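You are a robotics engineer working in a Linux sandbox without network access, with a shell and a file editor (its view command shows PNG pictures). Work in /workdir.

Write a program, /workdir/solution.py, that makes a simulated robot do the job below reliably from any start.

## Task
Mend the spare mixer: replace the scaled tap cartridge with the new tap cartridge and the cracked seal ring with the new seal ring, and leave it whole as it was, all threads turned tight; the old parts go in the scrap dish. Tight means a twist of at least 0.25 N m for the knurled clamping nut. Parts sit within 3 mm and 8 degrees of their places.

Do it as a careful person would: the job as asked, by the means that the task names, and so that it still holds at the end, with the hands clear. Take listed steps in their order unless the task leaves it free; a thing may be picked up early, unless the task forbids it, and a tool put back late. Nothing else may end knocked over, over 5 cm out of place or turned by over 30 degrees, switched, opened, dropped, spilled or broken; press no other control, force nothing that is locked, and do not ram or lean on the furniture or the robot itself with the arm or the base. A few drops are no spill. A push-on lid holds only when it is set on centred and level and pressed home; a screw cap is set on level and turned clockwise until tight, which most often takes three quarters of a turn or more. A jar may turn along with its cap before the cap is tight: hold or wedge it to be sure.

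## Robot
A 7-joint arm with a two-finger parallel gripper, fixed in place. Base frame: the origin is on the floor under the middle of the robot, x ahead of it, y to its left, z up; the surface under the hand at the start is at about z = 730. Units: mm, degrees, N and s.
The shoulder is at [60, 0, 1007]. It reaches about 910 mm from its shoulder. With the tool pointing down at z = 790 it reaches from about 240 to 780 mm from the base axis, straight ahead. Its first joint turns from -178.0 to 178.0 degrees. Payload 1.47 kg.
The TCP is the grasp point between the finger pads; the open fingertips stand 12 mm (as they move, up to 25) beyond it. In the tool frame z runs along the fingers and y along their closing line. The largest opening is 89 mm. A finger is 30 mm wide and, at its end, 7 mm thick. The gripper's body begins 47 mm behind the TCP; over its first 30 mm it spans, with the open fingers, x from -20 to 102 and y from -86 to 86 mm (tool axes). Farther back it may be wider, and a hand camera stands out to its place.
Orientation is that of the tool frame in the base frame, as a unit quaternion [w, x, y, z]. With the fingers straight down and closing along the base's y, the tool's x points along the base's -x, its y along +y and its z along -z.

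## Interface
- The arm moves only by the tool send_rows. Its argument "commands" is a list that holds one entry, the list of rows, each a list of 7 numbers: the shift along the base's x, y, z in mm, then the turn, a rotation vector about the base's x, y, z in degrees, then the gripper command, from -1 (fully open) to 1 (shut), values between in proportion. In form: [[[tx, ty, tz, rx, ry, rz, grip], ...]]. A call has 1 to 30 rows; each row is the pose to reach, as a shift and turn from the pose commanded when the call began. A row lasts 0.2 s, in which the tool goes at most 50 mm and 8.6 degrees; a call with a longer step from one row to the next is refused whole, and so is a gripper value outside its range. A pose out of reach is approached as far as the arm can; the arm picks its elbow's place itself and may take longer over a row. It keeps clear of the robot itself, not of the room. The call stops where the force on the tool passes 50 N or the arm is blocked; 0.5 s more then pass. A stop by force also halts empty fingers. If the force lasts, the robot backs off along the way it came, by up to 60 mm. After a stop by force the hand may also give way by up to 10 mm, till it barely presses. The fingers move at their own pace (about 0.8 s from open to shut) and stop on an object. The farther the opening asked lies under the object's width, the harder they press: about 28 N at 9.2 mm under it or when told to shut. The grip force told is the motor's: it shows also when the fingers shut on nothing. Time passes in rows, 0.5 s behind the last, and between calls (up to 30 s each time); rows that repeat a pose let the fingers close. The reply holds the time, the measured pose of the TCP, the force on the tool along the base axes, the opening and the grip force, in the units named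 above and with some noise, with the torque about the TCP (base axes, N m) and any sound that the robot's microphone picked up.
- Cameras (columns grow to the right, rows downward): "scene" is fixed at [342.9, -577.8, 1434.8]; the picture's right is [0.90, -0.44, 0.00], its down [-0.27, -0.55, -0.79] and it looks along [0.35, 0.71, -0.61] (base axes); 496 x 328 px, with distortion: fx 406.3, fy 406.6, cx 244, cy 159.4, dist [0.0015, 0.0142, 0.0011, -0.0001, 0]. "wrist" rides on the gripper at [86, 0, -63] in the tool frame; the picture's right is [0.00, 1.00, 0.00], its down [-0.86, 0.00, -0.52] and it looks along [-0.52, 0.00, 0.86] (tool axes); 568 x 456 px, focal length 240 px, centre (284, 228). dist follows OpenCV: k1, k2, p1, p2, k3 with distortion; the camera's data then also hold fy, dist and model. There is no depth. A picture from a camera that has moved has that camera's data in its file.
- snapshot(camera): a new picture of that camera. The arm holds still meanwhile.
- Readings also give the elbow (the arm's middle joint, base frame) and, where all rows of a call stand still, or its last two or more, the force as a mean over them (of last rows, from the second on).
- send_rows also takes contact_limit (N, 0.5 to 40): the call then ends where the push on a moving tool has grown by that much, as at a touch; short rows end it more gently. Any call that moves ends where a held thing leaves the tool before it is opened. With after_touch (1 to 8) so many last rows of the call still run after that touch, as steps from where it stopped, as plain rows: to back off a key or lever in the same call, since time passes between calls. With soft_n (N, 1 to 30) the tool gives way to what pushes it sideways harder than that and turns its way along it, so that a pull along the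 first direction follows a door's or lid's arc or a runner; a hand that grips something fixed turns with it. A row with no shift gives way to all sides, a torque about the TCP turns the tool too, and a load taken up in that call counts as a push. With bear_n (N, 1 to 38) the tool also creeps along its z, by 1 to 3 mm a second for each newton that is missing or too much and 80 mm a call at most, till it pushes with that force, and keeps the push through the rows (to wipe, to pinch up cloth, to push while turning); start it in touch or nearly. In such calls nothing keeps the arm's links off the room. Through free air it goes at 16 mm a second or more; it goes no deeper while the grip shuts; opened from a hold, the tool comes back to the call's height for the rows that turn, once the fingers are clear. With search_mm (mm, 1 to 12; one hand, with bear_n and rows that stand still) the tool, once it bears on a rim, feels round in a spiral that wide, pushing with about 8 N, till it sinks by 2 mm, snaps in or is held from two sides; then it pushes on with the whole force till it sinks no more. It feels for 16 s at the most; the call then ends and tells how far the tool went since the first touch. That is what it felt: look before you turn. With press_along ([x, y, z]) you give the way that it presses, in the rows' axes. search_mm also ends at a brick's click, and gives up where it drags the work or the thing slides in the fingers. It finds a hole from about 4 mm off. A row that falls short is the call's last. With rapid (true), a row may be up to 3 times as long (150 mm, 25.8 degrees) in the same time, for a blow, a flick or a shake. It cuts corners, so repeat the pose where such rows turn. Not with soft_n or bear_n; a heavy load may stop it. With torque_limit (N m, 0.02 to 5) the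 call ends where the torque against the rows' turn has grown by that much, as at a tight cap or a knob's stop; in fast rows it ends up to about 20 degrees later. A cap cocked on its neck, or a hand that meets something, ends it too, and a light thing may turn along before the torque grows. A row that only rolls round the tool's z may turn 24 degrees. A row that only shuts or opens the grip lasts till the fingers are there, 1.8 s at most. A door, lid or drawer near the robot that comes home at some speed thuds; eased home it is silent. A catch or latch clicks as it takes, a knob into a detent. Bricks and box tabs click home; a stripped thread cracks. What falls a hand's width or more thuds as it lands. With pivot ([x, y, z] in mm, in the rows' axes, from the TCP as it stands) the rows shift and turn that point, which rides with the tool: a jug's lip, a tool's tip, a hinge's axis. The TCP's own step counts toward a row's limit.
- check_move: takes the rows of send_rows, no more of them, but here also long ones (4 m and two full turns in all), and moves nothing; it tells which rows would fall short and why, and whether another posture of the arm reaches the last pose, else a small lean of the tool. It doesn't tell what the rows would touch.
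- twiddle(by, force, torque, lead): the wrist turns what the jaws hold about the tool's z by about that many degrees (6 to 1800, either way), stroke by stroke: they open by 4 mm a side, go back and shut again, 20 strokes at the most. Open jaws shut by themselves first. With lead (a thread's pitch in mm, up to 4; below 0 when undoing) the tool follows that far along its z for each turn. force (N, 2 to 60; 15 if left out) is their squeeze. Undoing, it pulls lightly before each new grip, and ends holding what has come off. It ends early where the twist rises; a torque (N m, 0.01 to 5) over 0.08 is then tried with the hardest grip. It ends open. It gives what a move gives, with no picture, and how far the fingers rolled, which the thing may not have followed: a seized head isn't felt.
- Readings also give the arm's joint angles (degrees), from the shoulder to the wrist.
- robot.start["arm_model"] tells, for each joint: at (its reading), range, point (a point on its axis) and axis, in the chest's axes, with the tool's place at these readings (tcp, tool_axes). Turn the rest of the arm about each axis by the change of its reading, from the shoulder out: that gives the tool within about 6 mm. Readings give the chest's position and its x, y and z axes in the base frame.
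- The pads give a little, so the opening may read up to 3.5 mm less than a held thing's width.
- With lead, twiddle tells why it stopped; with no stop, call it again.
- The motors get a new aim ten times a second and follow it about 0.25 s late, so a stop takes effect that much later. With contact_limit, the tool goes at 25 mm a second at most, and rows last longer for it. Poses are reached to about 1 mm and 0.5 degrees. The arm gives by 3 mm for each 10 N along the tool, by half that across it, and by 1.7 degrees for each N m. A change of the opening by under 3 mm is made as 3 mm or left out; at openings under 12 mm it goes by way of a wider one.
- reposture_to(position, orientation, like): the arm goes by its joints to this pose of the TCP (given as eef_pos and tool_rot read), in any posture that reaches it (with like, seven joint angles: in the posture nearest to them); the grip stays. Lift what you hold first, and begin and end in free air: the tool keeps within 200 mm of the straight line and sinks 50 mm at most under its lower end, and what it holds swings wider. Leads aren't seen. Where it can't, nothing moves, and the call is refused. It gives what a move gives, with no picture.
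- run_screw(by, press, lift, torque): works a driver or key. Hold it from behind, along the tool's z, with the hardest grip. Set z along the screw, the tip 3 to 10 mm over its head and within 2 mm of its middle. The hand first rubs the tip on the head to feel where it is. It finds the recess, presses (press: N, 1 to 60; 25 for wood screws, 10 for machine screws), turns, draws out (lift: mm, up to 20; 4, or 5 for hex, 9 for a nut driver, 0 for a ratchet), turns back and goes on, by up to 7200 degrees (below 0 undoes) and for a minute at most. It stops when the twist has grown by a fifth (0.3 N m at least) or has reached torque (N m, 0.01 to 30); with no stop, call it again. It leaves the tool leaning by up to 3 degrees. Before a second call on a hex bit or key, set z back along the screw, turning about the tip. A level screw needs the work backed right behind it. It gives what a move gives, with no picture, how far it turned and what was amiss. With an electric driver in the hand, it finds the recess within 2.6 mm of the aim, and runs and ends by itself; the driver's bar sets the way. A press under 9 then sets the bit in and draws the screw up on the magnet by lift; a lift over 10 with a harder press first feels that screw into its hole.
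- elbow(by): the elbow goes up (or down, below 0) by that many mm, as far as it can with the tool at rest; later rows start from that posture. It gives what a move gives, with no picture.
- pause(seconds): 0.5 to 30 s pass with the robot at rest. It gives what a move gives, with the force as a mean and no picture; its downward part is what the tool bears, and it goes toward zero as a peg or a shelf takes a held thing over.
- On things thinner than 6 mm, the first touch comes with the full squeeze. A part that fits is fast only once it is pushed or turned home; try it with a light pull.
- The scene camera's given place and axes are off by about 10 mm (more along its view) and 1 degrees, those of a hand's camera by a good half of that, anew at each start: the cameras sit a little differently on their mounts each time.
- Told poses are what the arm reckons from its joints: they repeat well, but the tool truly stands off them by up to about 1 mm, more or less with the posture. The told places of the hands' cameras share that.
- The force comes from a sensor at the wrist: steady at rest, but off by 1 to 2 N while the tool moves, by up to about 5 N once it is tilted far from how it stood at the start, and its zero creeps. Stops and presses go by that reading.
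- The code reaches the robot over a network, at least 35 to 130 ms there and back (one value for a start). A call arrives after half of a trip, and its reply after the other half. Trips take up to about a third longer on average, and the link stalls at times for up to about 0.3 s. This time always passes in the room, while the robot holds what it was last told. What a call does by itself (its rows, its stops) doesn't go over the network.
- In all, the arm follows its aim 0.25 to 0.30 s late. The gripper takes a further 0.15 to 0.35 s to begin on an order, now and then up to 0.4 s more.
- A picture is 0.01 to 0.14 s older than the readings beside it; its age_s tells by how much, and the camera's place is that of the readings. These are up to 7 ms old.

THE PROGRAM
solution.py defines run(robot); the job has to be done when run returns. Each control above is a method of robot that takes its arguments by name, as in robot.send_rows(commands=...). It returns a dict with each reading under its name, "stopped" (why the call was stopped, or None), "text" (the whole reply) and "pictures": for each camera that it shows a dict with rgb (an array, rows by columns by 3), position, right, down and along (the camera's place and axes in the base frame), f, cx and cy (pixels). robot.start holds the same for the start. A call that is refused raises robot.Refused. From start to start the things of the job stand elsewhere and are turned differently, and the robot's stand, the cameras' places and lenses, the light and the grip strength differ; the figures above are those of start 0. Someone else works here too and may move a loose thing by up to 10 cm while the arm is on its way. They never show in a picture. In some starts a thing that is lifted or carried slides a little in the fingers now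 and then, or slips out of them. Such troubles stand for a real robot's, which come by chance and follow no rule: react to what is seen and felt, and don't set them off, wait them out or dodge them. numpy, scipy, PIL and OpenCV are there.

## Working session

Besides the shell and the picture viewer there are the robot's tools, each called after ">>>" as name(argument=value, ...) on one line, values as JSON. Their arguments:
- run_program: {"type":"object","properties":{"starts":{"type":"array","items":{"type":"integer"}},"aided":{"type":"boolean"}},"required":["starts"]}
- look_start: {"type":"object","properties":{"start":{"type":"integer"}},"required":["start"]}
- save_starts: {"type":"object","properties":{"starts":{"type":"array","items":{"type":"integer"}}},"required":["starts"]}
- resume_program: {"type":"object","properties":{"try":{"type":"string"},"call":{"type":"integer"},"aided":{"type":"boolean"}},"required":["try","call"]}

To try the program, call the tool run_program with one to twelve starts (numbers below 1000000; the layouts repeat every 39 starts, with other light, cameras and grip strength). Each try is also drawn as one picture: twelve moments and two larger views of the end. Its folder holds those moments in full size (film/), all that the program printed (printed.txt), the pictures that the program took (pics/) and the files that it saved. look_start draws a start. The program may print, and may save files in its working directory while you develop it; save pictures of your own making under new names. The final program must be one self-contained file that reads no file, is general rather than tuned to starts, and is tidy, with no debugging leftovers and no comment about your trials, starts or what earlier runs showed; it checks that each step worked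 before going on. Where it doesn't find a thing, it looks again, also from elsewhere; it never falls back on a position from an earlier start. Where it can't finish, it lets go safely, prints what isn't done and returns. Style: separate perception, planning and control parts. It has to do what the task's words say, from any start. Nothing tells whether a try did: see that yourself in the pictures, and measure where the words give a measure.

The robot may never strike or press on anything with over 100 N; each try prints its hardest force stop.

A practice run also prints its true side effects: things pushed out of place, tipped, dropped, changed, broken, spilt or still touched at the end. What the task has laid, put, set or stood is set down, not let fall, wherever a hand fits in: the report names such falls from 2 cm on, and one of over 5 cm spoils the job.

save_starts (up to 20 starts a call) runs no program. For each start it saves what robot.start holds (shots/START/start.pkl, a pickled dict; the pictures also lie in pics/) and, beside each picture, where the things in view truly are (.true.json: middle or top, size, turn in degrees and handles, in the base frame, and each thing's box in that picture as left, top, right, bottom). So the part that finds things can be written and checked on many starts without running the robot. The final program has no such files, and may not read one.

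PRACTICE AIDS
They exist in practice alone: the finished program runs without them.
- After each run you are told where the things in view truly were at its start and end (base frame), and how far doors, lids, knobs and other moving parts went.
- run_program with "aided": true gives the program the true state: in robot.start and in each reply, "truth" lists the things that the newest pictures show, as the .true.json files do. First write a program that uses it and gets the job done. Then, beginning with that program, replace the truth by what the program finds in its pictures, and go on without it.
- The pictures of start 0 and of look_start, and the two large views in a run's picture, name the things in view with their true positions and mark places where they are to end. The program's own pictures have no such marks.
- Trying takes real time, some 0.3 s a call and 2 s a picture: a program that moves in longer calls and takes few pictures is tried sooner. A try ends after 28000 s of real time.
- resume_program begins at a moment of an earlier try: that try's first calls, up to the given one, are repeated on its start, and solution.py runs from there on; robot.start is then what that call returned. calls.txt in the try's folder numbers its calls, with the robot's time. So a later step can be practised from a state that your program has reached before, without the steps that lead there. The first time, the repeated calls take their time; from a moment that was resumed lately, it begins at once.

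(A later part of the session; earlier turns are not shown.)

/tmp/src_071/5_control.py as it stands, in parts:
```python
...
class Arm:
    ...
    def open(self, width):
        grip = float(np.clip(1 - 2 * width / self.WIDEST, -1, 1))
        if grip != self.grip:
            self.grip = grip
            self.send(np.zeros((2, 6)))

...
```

View /workdir/runs/083_start157/film.png

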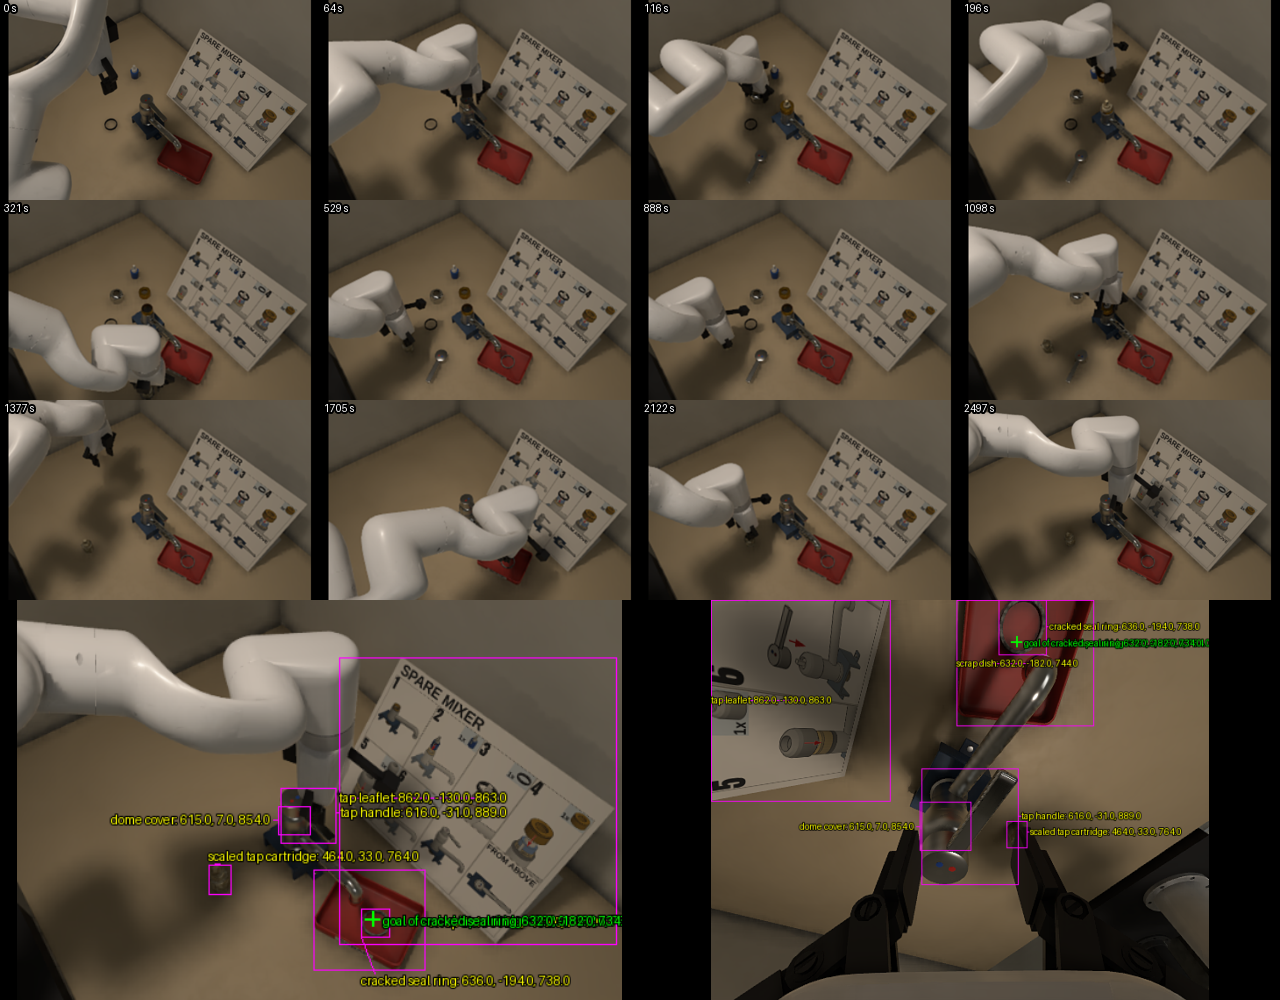

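```bash
cd /workdir; cat src/7_job.py
```

```text
# =====================================================================================
# The job
# =====================================================================================

STROKE = 135.0
THREAD_TURN = 600.0
SNUG, TIGHT = 0.3, 0.45

Step = namedtuple("Step", "words advance needed", defaults=(True,))


class Job:
    """The steps of the repair.

    Each call of a step does what comes next, going by how things stand, and tells whether the step
    is done.  So a step can be taken up again from wherever it was broken off.
    """

    def __init__(self, robot):
        self.fitter = Fitter(robot)
        self.arm, self.world = self.fitter.arm, self.fitter.world
        self.nut_threaded = True

    def steps(self):
        """The steps in their order; the later ones can't do without those that are needed."""
        world = self.world
        return [Step("find the things", self.find_things),
                Step("take the handle off", lambda: self.take_off(world.handle)),
                Step("take the dome cover off", lambda: self.take_off(world.dome)),
                Step("undo the clamping nut", lambda: self.take_off(world.nut)),
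                Step("take the scaled cartridge and the cracked ring out", self.take_out_old_parts),
                Step("put the old parts in the scrap dish", self.scrap_old_parts, False),
                Step("fit the new cartridge", lambda: self.insert(world.new_cartridge)),
                Step("fit the new ring", self.fit_ring),
                Step("square the new cartridge up", self.square_up, False),
                Step("screw the clamping nut tight", self.fit_nut),
                Step("press the dome cover on", lambda: self.press_on(world.dome)),
                Step("press the handle on", lambda: self.press_on(world.handle)),
                Step("see that the old parts are in the scrap dish", self.check_dish, False),
                Step("see that the mixer is whole", self.check_mixer, False)]

    def find_things(self):
        views = self.fitter.survey()
        for thing in (self.world.dish, self.world.new_cartridge, self.world.new_ring):
            self.fitter.find(thing, views)
        return True

    # ----- stripping -----

    def lift_off(self, part):
        self.fitter.grasp_in_place(part, STEM_GRIP if part.grips[0] is BODY_GRIP else part.grips[0])
        if part is self.world.nut and self.nut_threaded:
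            self.unscrew()
        self.arm.lift(12, 2.0)
        self.fitter.lift_clear()

    def take_off(self, part):
        self.fitter.retrieve(part)
        if self.world.on_mixer(part):
            self.lift_off(part)
        if self.fitter.load:
            self.fitter.park()
        return True

    def unscrew(self):
        """Turn the nut stroke by stroke until it follows a light pull."""
        for _ in range(10):
            self.fitter.regrip(STROKE)
            self.arm.spin(2 * STROKE, THREAD_PITCH * 2 * STROKE / 360, 15.0)
            held_at = self.arm.aim
            if self.arm.feel(shift(0, 0, 5) @ held_at, 4, 0.7):
                self.nut_threaded = False
                return
            self.arm.move(line(self.arm.aim, held_at))
        raise Lost("the clamping nut does not come off")

    def hook(self, ring, cartridge):
        """Lift a ring from its seat and hook it over the cartridge's shoulder."""
        ring.pose = self.world.seat(ring)
        self.fitter.grasp_in_place(ring, ROUND_GRIP._replace(spins=(90, 270)))
        self.arm.lift(cartridge.pose[2, 3] + SHOULDER + 2 - self.world.seat(ring)[2, 3], 3.0)
        self.arm.move(line(self.arm.aim, shift(7.7 * self.world.mixer.pose[:3, 1]) @ self.arm.aim, step=2.0))
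        self.arm.feel(shift(0, 0, -5) @ self.arm.aim, 2, 0.5)
        self.fitter.release()

    def move_pair(self, ring, cartridge):
        """Bring a cartridge, with the ring that rides on it, to where the hand can lead the ring down."""
        world, fitter = self.world, self.fitter
        if not fitter.load:
            fitter.grasp_in_place(cartridge, STEM_GRIP if world.on_mixer(cartridge) else high_up(STEM_GRIP, 55))
            fitter.load[ring], ring.pose = inverse(self.arm.tool) @ ring.pose, None
            fitter.lift_clear()
        rider = inverse(fitter.load[cartridge]) @ fitter.load[ring]
        if not fitter.put(lambda: unhooking_spots(cartridge, rider, world)):
            fitter.park()

    def take_out_old_parts(self):
        """Only what is inside keeps a ring round in the fingers, so it leaves the mixer on its cartridge."""
        world, fitter = self.world, self.fitter
        ring, cartridge = world.old_ring, world.old_cartridge
        fitter.retrieve(cartridge)
        fitter.retrieve(ring)
        if len(fitter.load) == 2:
            self.move_pair(ring, cartridge)
        elif not world.on_mixer(ring):
            return self.take_off(cartridge)
        elif not world.on_mixer(cartridge):
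            self.insert(cartridge)
        elif world.is_seated(ring):
            self.hook(ring, cartridge)
        elif (ring_height(ring, cartridge) or 0) < SHOULDER - 3:
            fitter.lead_down(ring, cartridge)
        else:
            self.move_pair(ring, cartridge)
        return False

    def scrap_old_parts(self):
        """An empty ring goes in first, since the hand needs the most room for it."""
        world, fitter = self.world, self.fitter
        ring, cartridge = world.old_ring, world.old_cartridge
        fitter.retrieve(cartridge)
        fitter.retrieve(ring)
        height = ring_height(ring, cartridge)
        if len(fitter.load) == 2:
            self.move_pair(ring, cartridge)
        elif height is not None and height > 15:
            if fitter.way_down(ring, cartridge):
                fitter.lead_down(ring, cartridge)
            else:
                self.move_pair(ring, cartridge)
        elif not world.in_dish(ring):
            if height is not None or not self.scrap(ring):
                self.shift_aside(cartridge if height is not None or world.in_dish(cartridge) else ring)
        elif not world.in_dish(cartridge):
            if not self.scrap(cartridge):
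                self.shift_aside(cartridge)
        else:
            return True
        return False

    def scrap(self, part):
        """Bring a loose part to the dish, where it may lie as it does now; tell whether there is a way."""
        world, fitter = self.world, self.fitter
        for rest in part.rests:
            if fitter.load or fitter.take(part, dish_spots(part, world, rest)):
                if fitter.put(lambda: dish_spots(part, world, rest)):
                    return True
        return False

    # ----- putting together -----

    def shift_aside(self, part):
        """Bring a loose part to the open table, as near to upright as one move can; or else make way for that."""
        world, fitter = self.world, self.fitter

        def taken(thing):
            return any(fitter.take(thing, free_spots(thing, world, rest)) for rest in thing.rests)
        if fitter.load or taken(part) or any(map(taken, hindrances(part, world))):
            fitter.park()
        elif not any(map(fitter.shove, (part, *hindrances(part, world)))):
            world.doubt(part, part.pose)
            raise Trouble(f"the hand can't get at the {part.name}")

    def fetch(self, part, goals, identify=None):
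        """Take a part so that it can go on the mixer, by way of the open table if need be."""
        fitter = self.fitter
        fitter.retrieve(part)
        if self.world.on_mixer(part):
            self.lift_off(part)
        if fitter.load:
            return
        for _ in range(7):
            if tilt_of(part.pose) < 30:
                if identify:
                    identify(part)
                if fitter.take(part, goals, identify):
                    return
            self.shift_aside(part)
        raise Trouble(f"the {part.name} can't be taken as it should")

    def insert(self, cartridge):
        world, fitter = self.world, self.fitter
        fitter.retrieve(cartridge)
        if world.is_seated(cartridge):
            world.note_seated(cartridge)
            return True
        goals = [(0.0, world.seat(cartridge))]
        self.fetch(cartridge, goals, fitter.find_rib if cartridge is world.new_cartridge else None)
        tool = fitter.set_on(goals, 14, 8, 4)
        if self.arm.tool[2, 3] > tool[2, 3] + 2.5:
            fitter.key_in(tool)
        home = self.arm.tool[2, 3] <= tool[2, 3] + 2.5
        fitter.release()
        if home:
            world.note_seated(cartridge)
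        return home

    def fit_ring(self):
        world, fitter = self.world, self.fitter
        ring, cartridge = world.new_ring, world.new_cartridge
        fitter.retrieve(ring)
        if world.is_seated(ring):
            return True
        if ring_height(ring, cartridge) is None:
            goals = hooking_spots(cartridge, world)
            self.fetch(ring, goals)
            fitter.set_on(goals, 4.5, 3, 2)
            fitter.release(13)
        else:
            fitter.lead_down(ring, cartridge)
        return False

    def square_up(self):
        """The cartridge's rib has play in its slot; a pinch on the square stem turns it to the middle."""
        cartridge = self.world.new_cartridge
        try:
            self.fitter.grasp_in_place(cartridge, STEM_GRIP)
            self.fitter.release()
        finally:
            self.world.note_seated(cartridge)
        return True

    def fit_nut(self):
        world, fitter, nut = self.world, self.fitter, self.world.nut
        start = world.seat(nut) @ shift(0, 0, 4)
        self.fetch(nut, turned_round(start))
        fitter.set_on(turned_round(start), 2.5, 6, 3)
        fitter.release()
        world.place(nut, start)
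        fitter.grasp_in_place(nut, NUT_GRIP)
        self.nut_threaded = True
        turned = self.tighten()
        fitter.release()
        world.note_seated(nut)
        if turned < THREAD_TURN:
            raise Trouble("the clamping nut does not get tight as it should")
        return True

    def tighten(self):
        """Turn the nut stroke by stroke; give how far it went till it was tight, or 0 if it never was."""
        arm, turned = self.arm, 0.0
        for _ in range(10):
            self.fitter.regrip(-STROKE)
            free = arm.spin(-2 * STROKE, -THREAD_PITCH * 2 * STROKE / 360, 9.0, torque_limit=SNUG)
            turned += arm.roll + STROKE
            if not free:
                self.fitter.regrip(arm.roll - 40 if arm.roll > 60 else arm.roll)
                if not arm.spin(-20, 0, 1.5, torque_limit=TIGHT) and "torque" in arm.stopped:
                    return turned
        return 0.0

    def press_on(self, part):
        world, fitter, arm = self.world, self.fitter, self.arm
        goals = [(0.0, world.seat(part))]
        self.fetch(part, goals)
        fitter.set_on(goals, 3.5, 5, 3)
        for force in (28, 38):
            arm.sounds.clear()
            arm.feel(shift(0, 0, -force * 0.95) @ arm.aim, force, force / 30)
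            arm.lift(0.8 * max(0.0, arm.force[2] - 8), 3.0)
            if arm.sounds[-1:] == ["snap"]:
                fitter.release()
                if arm.sounds[-1] != "snap":
                    raise Trouble(f"the {part.name} does not stay on")
                world.note_seated(part)
                return True
        fitter.lift_clear()
        fitter.park()
        raise Trouble(f"the {part.name} does not snap on")

    # ----- checking -----

    def check_dish(self):
        world, fitter = self.world, self.fitter
        if not fitter.load:
            views = fitter.look_round(world.dish.middle, 200, (-60, 60))
            fitter.find(world.dish, views)
            for part in (world.old_cartridge, world.old_ring):
                if part not in world.astray and not fitter.sighted(part, views):
                    world.doubt(part, part.pose)
        return self.scrap_old_parts()

    def check_mixer(self):
        """The handle can only be at its place when all that is under it is down."""
        world, seat = self.world, self.world.seat(self.world.handle)
        views = self.fitter.look_round_mixer((-60, 60))
        pose, score = fitted(world.handle, [seat], ON_AXIS, views, world.around(world.handle))[0]
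        if score < SURE or not is_near(pose, seat, 3, 8):
            raise Trouble("the handle does not sit as it should")
        return True

    # ----- troubles -----

    def persist(self, step):
        """Carry a step through, picking up after whatever goes wrong; give the last trouble if it can't be done."""
        troubles = []
        for _ in range(16):
            try:
                if step.advance():
                    return None
            except Exception as trouble:
                troubles.append(trouble)
                if isinstance(trouble, Lost):
                    self.fitter.let_go()
                if len(troubles) > 6:
                    break
        return troubles[-1] if troubles else Trouble("it does not come right")

    def stand_back(self):
        """Put down what is held and get the hand clear of everything."""
        fitter = self.fitter
        with contextlib.suppress(Trouble):
            if fitter.load:
                fitter.lift_clear()
                fitter.park()
        if fitter.load:
            fitter.let_go()
        with contextlib.suppress(Trouble):
            fitter.go(low_lookout(self.arm.aim, fitter.hand(), self.world.known()))


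def run(robot):
    job = Job(robot)
    steps, undone = job.steps(), []
    for index, step in enumerate(steps):
        trouble = job.persist(step)
        if trouble:
            job.stand_back()
            undone.append(f"{step.words} ({trouble})")
            if step.needed:
                undone += [later.words for later in steps[index + 1:]]
                break
    print("Not done: " + "; ".join(undone) if undone else "The mixer is mended.")
```

```bash
cd /workdir; sed -n 95,260p runs/083_start157/calls.txt | awk '{printf "%s:%s:%s ", $1,$2,substr($4,1,4)}'; echo; cat dev/show.py; cat dev/debug.py
```

```text
95:224.0:send 96:225.4:send 97:227.0:send 98:230.0:send 99:230.1:snap 100:234.9:send 101:235.0:snap 102:238.1:send 103:241.1:send 104:243.8:send 105:245.6:send 106:246.9:send 107:253.4:send 108:256.2:send 109:266.4:send 110:267.6:send 111:267.7:snap 112:269.5:send 113:271.4:send 114:274.4:send 115:275.8:send 116:278.0:send 117:278.0:snap 118:280.7:send 119:280.8:snap 120:285.5:send 121:285.5:snap 122:292.8:send 123:297.4:send 124:299.5:send 125:301.6:send 126:302.4:send 127:304.8:send 128:305.6:send 129:311.4:send 130:312.8:send 131:314.6:send 132:316.4:send 133:316.5:snap 134:320.9:send 135:321.0:snap 136:325.6:send 137:328.6:send 138:329.7:send 139:329.8:snap 140:331.2:send 141:335.2:send 142:337.1:send 143:338.5:send 144:343.5:send 145:343.6:snap 146:345.4:send 147:347.4:send 148:350.3:send 149:351.7:send 150:354.9:send 151:354.9:snap 152:365.8:send 153:370.6:send 154:370.7:snap 155:372.6:send 156:375.0:send 157:376.6:send 158:378.0:send 159:383.6:send 160:383.6:snap 161:386.4:send 162:388.4:send 163:391.5:send 164:393.0:send 165:395.0:send 166:395.1:snap 167:408.6:send 168:415.3:send 169:416.7:send 170:417.9:send 171:417.9:snap 172:421.3:send 173:425.2:send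 174:426.8:send 175:428.2:send 176:429.9:send 177:429.9:snap 178:431.7:send 179:433.7:send 180:436.6:send 181:438.0:send 182:441.2:send 183:441.2:snap 184:456.3:send 185:456.3:snap 186:458.5:send 187:462.5:send 188:464.0:send 189:465.4:send 190:467.1:send 191:467.1:snap 192:468.9:send 193:470.9:send 194:473.8:send 195:475.2:send 196:478.4:send 197:478.4:snap 198:492.0:send 199:492.1:snap 200:495.4:send 201:499.4:send 202:500.9:send 203:502.3:send 204:504.0:send 205:504.1:snap 206:505.9:send 207:507.8:send 208:510.9:send 209:512.3:send 210:515.4:send 211:515.5:snap 212:529.0:send 213:529.0:snap 214:532.5:send 215:536.5:send 216:538.1:send 217:539.5:send 218:541.1:send 219:541.2:snap 220:543.0:send 221:545.0:send 222:547.9:send 223:549.3:send 224:552.5:send 225:552.5:snap 226:565.7:send 227:565.7:snap 228:567.8:send 229:571.7:send 230:573.8:send 231:575.2:send 232:576.9:send 233:577.0:snap 234:578.7:send 235:580.7:send 236:583.8:send 237:585.1:send 238:588.3:send 239:588.4:snap 240:601.7:send 241:601.8:snap 242:605.2:send 243:609.2:send 244:610.7:send 245:612.1:send 246:613.8:send 247:613.8:snap 248:615.6:send 249:617.6:send 250:620.5:send 251:622.1:send 252:625.3:send 253:625.3:snap 254:641.3:send 255:641.4:snap 256:644.1:send 257:644.1:snap 258:650.5:send 259:652.0:send 260:653.4:send 
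# show.py cols k run:call[,call..][:half] ...   overlay of the beliefs held at the next picture
exec(open('/workdir/dev/lib.py').read())
cols,k=int(sys.argv[1]),float(sys.argv[2]); ims=[]
for a in sys.argv[3:]:
    run,calls,*h=a.split(':'); L=Log(run)
    for c in map(int,calls.split(',')):
        w=L.world(c); v=L.view(c,w)
        items=[] if os.environ.get('BARE') else w.around()+[(t.shape,v.tool@hh) for t,hh in v.load]
        if h: ims.append(draw(v,items,apply(v.tool,(0,0,float(h[1]) if len(h)>1 else 40)),int(h[0]),k))
        else: ims.append(draw(v,items,None,0,k))
sheet(ims,cols)


# ---------------- development overlay ----------------
import pickle, time, traceback
STRESS, SEED, CAP = 0, 0, 1000
np.set_printoptions(precision=1, suppress=True, linewidth=220)
NAMES = {"handle": "tap handle", "dome cover": "dome cover", "clamping nut": "knurled clamping nut", "cracked ring": "cracked seal ring",
         "new ring": "new seal ring", "scaled cartridge": "scaled tap cartridge", "new cartridge": "new tap cartridge", "scrap dish": "scrap dish"}
DBG = dict(calls=0, truth={}, pics=0, depth=0, log=[], t0=time.process_time())
TRACE = open('trace.txt', 'w')
def say(*a): print(f"{DBG['calls']:4d}", " " * DBG['depth'], *a, file=TRACE, flush=True)
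class Spy:
    def __init__(s, r):
        s.r, s.start, s.Refused = r, r.start, r.Refused
        s.see(r.start); s.rng = np.random.default_rng(int(np.asarray(r.start['pictures'].get('wrist', {'rgb': 0})['rgb']).sum()) + SEED)
    def see(s, reply):
        if reply.get('pictures'):
            DBG['truth'] = {t['name']: t for t in reply.get('truth') or []}
    def __getattr__(s, name):
        def call(**k):
            if DBG['calls'] > CAP: raise SystemExit
            load = 'job' in DBG and DBG['job'].fitter.load
            if (STRESS and name == 'send_rows' and load and not set(k) - {'commands'} and k['commands'][0][0][6] == 1
                    and np.linalg.norm(k['commands'][0][-1][:3]) > 10 and s.rng.random() < STRESS and DBG.get('drops', 0) < 5):
                DBG['drops'] = DBG.get('drops', 0) + 1
                rows = k['commands'][0]; rows = rows[:s.rng.integers(1, len(rows) + 1)]
                w = s.r.send_rows(commands=[rows])['width']
                s.r.send_rows(commands=[[[0] * 6 + [1 - 2 * (w + 7) / 89]] * 3])
                reply = dict(s.r.send_rows(commands=[[[0] * 6 + [1]] * 2])); DBG['calls'] += 3
                reply['stopped'] = 'left the tool'; say('INDUCED DROP', [t.name for t in load], np.array(reply['eef_pos']), 'w', reply['width'])
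                return reply
            reply = getattr(s.r, name)(**k); DBG['calls'] += 1; s.see(reply)
            if name != 'snapshot':
                ex = [l.split('; the commanded')[0].replace('the force on the tool changed by as much as was asked', 'touch') for l in reply['text'].split('\n') if l.split(':')[0] not in ('time_s', 'eef_pos', 'tool_rot', 'contact_force', 'wrist_torque', 'width', 'gripper_force', 'elbow', 'chest position', 'chest axes', 'joint angles', 'mean force', 'stops so far') and not l.startswith('joints allow')]
                if ex: say('  *', name, {a: b for a, b in k.items() if a != 'commands'}, np.array(reply['eef_pos']), 'F', np.array(reply['contact_force']), 'w', reply['width'], 'j %.0f %.0f %.0f' % tuple(reply['joint angles'][i] for i in (0, 2, 6)), ' | '.join(ex)[:200])
            return reply
        return call
def truth_of(thing):
    for n, t in DBG['truth'].items():
        if n == NAMES.get(thing.name) or (thing.name == 'clamping nut' and 'nut' in n): return t
def versus(thing, pose):
    if pose is None: return 'none'
    mid = apply(pose, thing.centre); s = f"{mid} yaw {heading(pose[:3, 0]):.0f} tilt {tilt_of(pose):.0f}"
    t = truth_of(thing)
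    if t:
        c = np.array(t.get('centre', t.get('top'))); e = mid - c
        if thing.name == 'scrap dish': e[2] = 0
        s += f" | err {e} truth yaw {t['yaw']:.0f} tilt {t.get('tilt')}" + (' BADEST' if np.linalg.norm(e) > 3 else '')
    return s
def trace(cls, name, after=None, before=None):
    old = getattr(cls, name)
    def new(self, *a, **k):
        if before is not False: say(name, *[x.name for x in a if isinstance(x, Thing)])
        DBG['depth'] += 1
        try: r = old(self, *a, **k)
        except Trouble as e:
            if not getattr(e, 'told', 0): say('TROUBLE', type(e).__name__, e, 'at', getattr(self, 'arm', self).tool[:3, 3], 'w', getattr(self, 'arm', self).width); e.told = 1
            raise
        except Exception as e:
            if not getattr(e, 'told', 0): say('CRASHED', traceback.format_exc()[-900:]); e.told = 1
            raise
        finally: DBG['depth'] -= 1
        if after: after(self, r, *a)
        return r
    setattr(cls, name, new)
def wrapf(name, after):
    old = globals()[name]
    def new(*a, **k):
        t = time.process_time(); r = old(*a, **k); after(r, time.process_time() - t, *a); return r
    globals()[name] = new
_view = Camera.view
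def view(self, picture, tool, opening, load=()):
    v = _view(self, picture, tool, opening, load); v.index = DBG['calls']
    w = DBG['job'].world
    DBG['log'].append(dict(call=DBG['calls'], tool=tool, opening=opening, mount=self.mount, table=self.table_colour, load=[(t.name, h) for t, h in load],
                           poses={t.name: t.pose for t in w.things}, truth=DBG['truth']))
    pickle.dump(DBG['log'], open('log.pkl', 'wb'))
    return v
Camera.view = view
SC = []
wrapf('poses_on_table', lambda r, t, *a: SC.append('%.2f' % best_of(r).score))
def said_locate(r, t, thing, views, world, *a):
    say('locate', thing.name, [v.index for v in views], '/'.join(SC), versus(thing, r[0].pose if r else None), '%.1fs' % t); SC.clear()
wrapf('locate', said_locate)
wrapf('search_card', lambda r, t, *a: (say('card', SC, apply(r[0], (62.8, 0, 134)), '%.0f' % heading(r[0][:3, 0]), '%.1fs' % t), SC.clear()))
wrapf('ring_on', lambda r, t, c, ring, perches, expected, views, o: say('ring on', ring.name, [v.index for v in views], '%.2f' % r.score, 'dir %.0f exp' % heading(r.pose[:3, 2]), expected and round(expected), 'z %.0f' % (r.pose - c)[2, 3], versus(ring, r.pose)))
wrapf('pose_on_mixer', lambda r, t, part, yaw, views, w: say('on mixer', part.name, [v.index for v in views], '%.2f' % r.score, versus(part, r.pose).replace('BADEST', 'bad'), '%.1fs' % t))
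wrapf('held_pose', lambda r, t, part, tool, hold, view, others: say('hold', 'SLID %s' % (inverse(tool) @ r.pose - hold)[:3, 3] if apart(r.pose, tool @ hold) > 0.01 else 'kept', '%.2f' % r.score, versus(part, r.pose)))
wrapf('propped_sighting', lambda r, t, part, *a: r.pose is not None and say('propped', part.name, '%.2f' % r.score, versus(part, r.pose).replace('BADEST', 'bad'), '%.1fs' % t))
wrapf('ring_is_seated', lambda r, t, *a: say('ring seated', r, [(n[:3], np.array(x['centre']), x['tilt']) for n, x in DBG['truth'].items() if 'ring' in n and x['centre'][2] > 800]))
wrapf('keyed_pose', lambda r, t, c, views, o: say('rib %.2f at %.0f' % (r.score, heading(r.pose[:3, 0])), len(views)))
wrapf('shoving', lambda r, t, *a: say('shoving', r and (r[1][:3, 3], (r[-1] - r[1])[:3, 3], round(lean_of(r[1]))), '%.1fs' % t))
wrapf('transfer', lambda r, t, *a: say('transfer', None if r is None else f"w {r[0].width} lean {lean_of(r[1]):.0f} roll {posture(r[1]).roll:.0f}", '%.1fs' % t))
trace(Fitter, 'survey', lambda s, r: say('mixer', s.world.mixer.pose[:3, 3], '%.1f' % heading(s.world.mixer.pose[:3, 0]), 'mount', s.camera.mount[:3, 3]))
trace(Fitter, 'grasp', lambda s, r, *a: say(' held w', s.arm.width, s.arm.tool[:3, 3], 'lean %.0f j7 %.0f/%.0f' % (lean_of(s.arm.tool), s.arm.roll, posture(s.arm.tool).roll)))
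trace(Fitter, 'find_rib', lambda s, r, c: say(' rib', versus(c, c.pose)))
trace(Fitter, 'lower_onto', lambda s, r, tool, *a: say(' lowered', r, (s.arm.tool - tool)[:3, 3]))
for n in ('take', 'put', 'found_on_cartridge', 'found_by_mixer', 'lead_down', 'review', 'set_on', 'let_go', 'hop_down', 'shove'): trace(Fitter, n)
trace(Fitter, 'key_in', lambda s, r, *a: say(' keyed', (s.arm.tool - a[0])[:3, 3]))
trace(Fitter, 'confirmed', lambda s, r, t, seen: seen and (say(' confirmed', r, '/'.join(SC), versus(t, t.pose if r else None)), SC.clear()), before=False)
trace(Job, 'tighten', lambda s, r: say(' turned', round(r)))
trace(Arm, 'untwist', lambda s, r: say(' joints', s.joints))
for n in ('go', 'find'): trace(Fitter, n, before=False)
for n in ('take_off', 'take_out_old_parts', 'scrap_old_parts', 'insert', 'fit_ring', 'fit_nut', 'press_on', 'check_dish', 'check_mixer', 'stand_back', 'shift_aside', 'scrap'): trace(Job, n)
_init = Job.__init__
def init(self, robot):
    DBG['job'] = self; _init(self, robot)
Job.__init__ = init
_run = run
def run(robot):
    try: _run(Spy(robot))
    except SystemExit: print('Not done: CAP')
    except Exception: print('CRASH', traceback.format_exc()[-600:]); say('CRASH', traceback.format_exc())
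    import resource
    say('cpu %.0f s, mem %.0f MB' % (time.process_time() - DBG['t0'], resource.getrusage(resource.RUSAGE_SELF).ru_maxrss / 1024))
```

```bash
cd /workdir; cat > tmp/sheet157.py <<'E'
import cv2,glob,sys,numpy as np
run=sys.argv[1]; calls=list(map(int,sys.argv[2].split(',')))
snaps=[int(l.split()[0]) for l in open(f'runs/{run}/calls.txt') if 'snapshot' in l]
files=sorted(glob.glob(f'runs/{run}/pics/*.png'))
print(len(snaps),len(files),files[:4])
off=len(files)-len(snaps)
ims=[]
for c in calls:
    im=cv2.imread(files[snaps.index(c)+off]); im=cv2.resize(im,(426,342)); cv2.putText(im,str(c),(5,20),0,0.7,(0,255,255),2); ims.append(im)
while len(ims)%4: ims.append(np.zeros_like(ims[0]))
cv2.imwrite('tmp/m.png',np.vstack([np.hstack(ims[i:i+4]) for i in range(0,len(ims),4)]))
E
python tmp/sheet157.py 083_start157 145,151,154,160,166,171,177,183,185,191,197,199
```

```text
230 232 ['runs/083_start157/pics/000_scene.png', 'runs/083_start157/pics/000_wrist.png', 'runs/083_start157/pics/002_wrist.png', 'runs/083_start157/pics/006_wrist.png']
```

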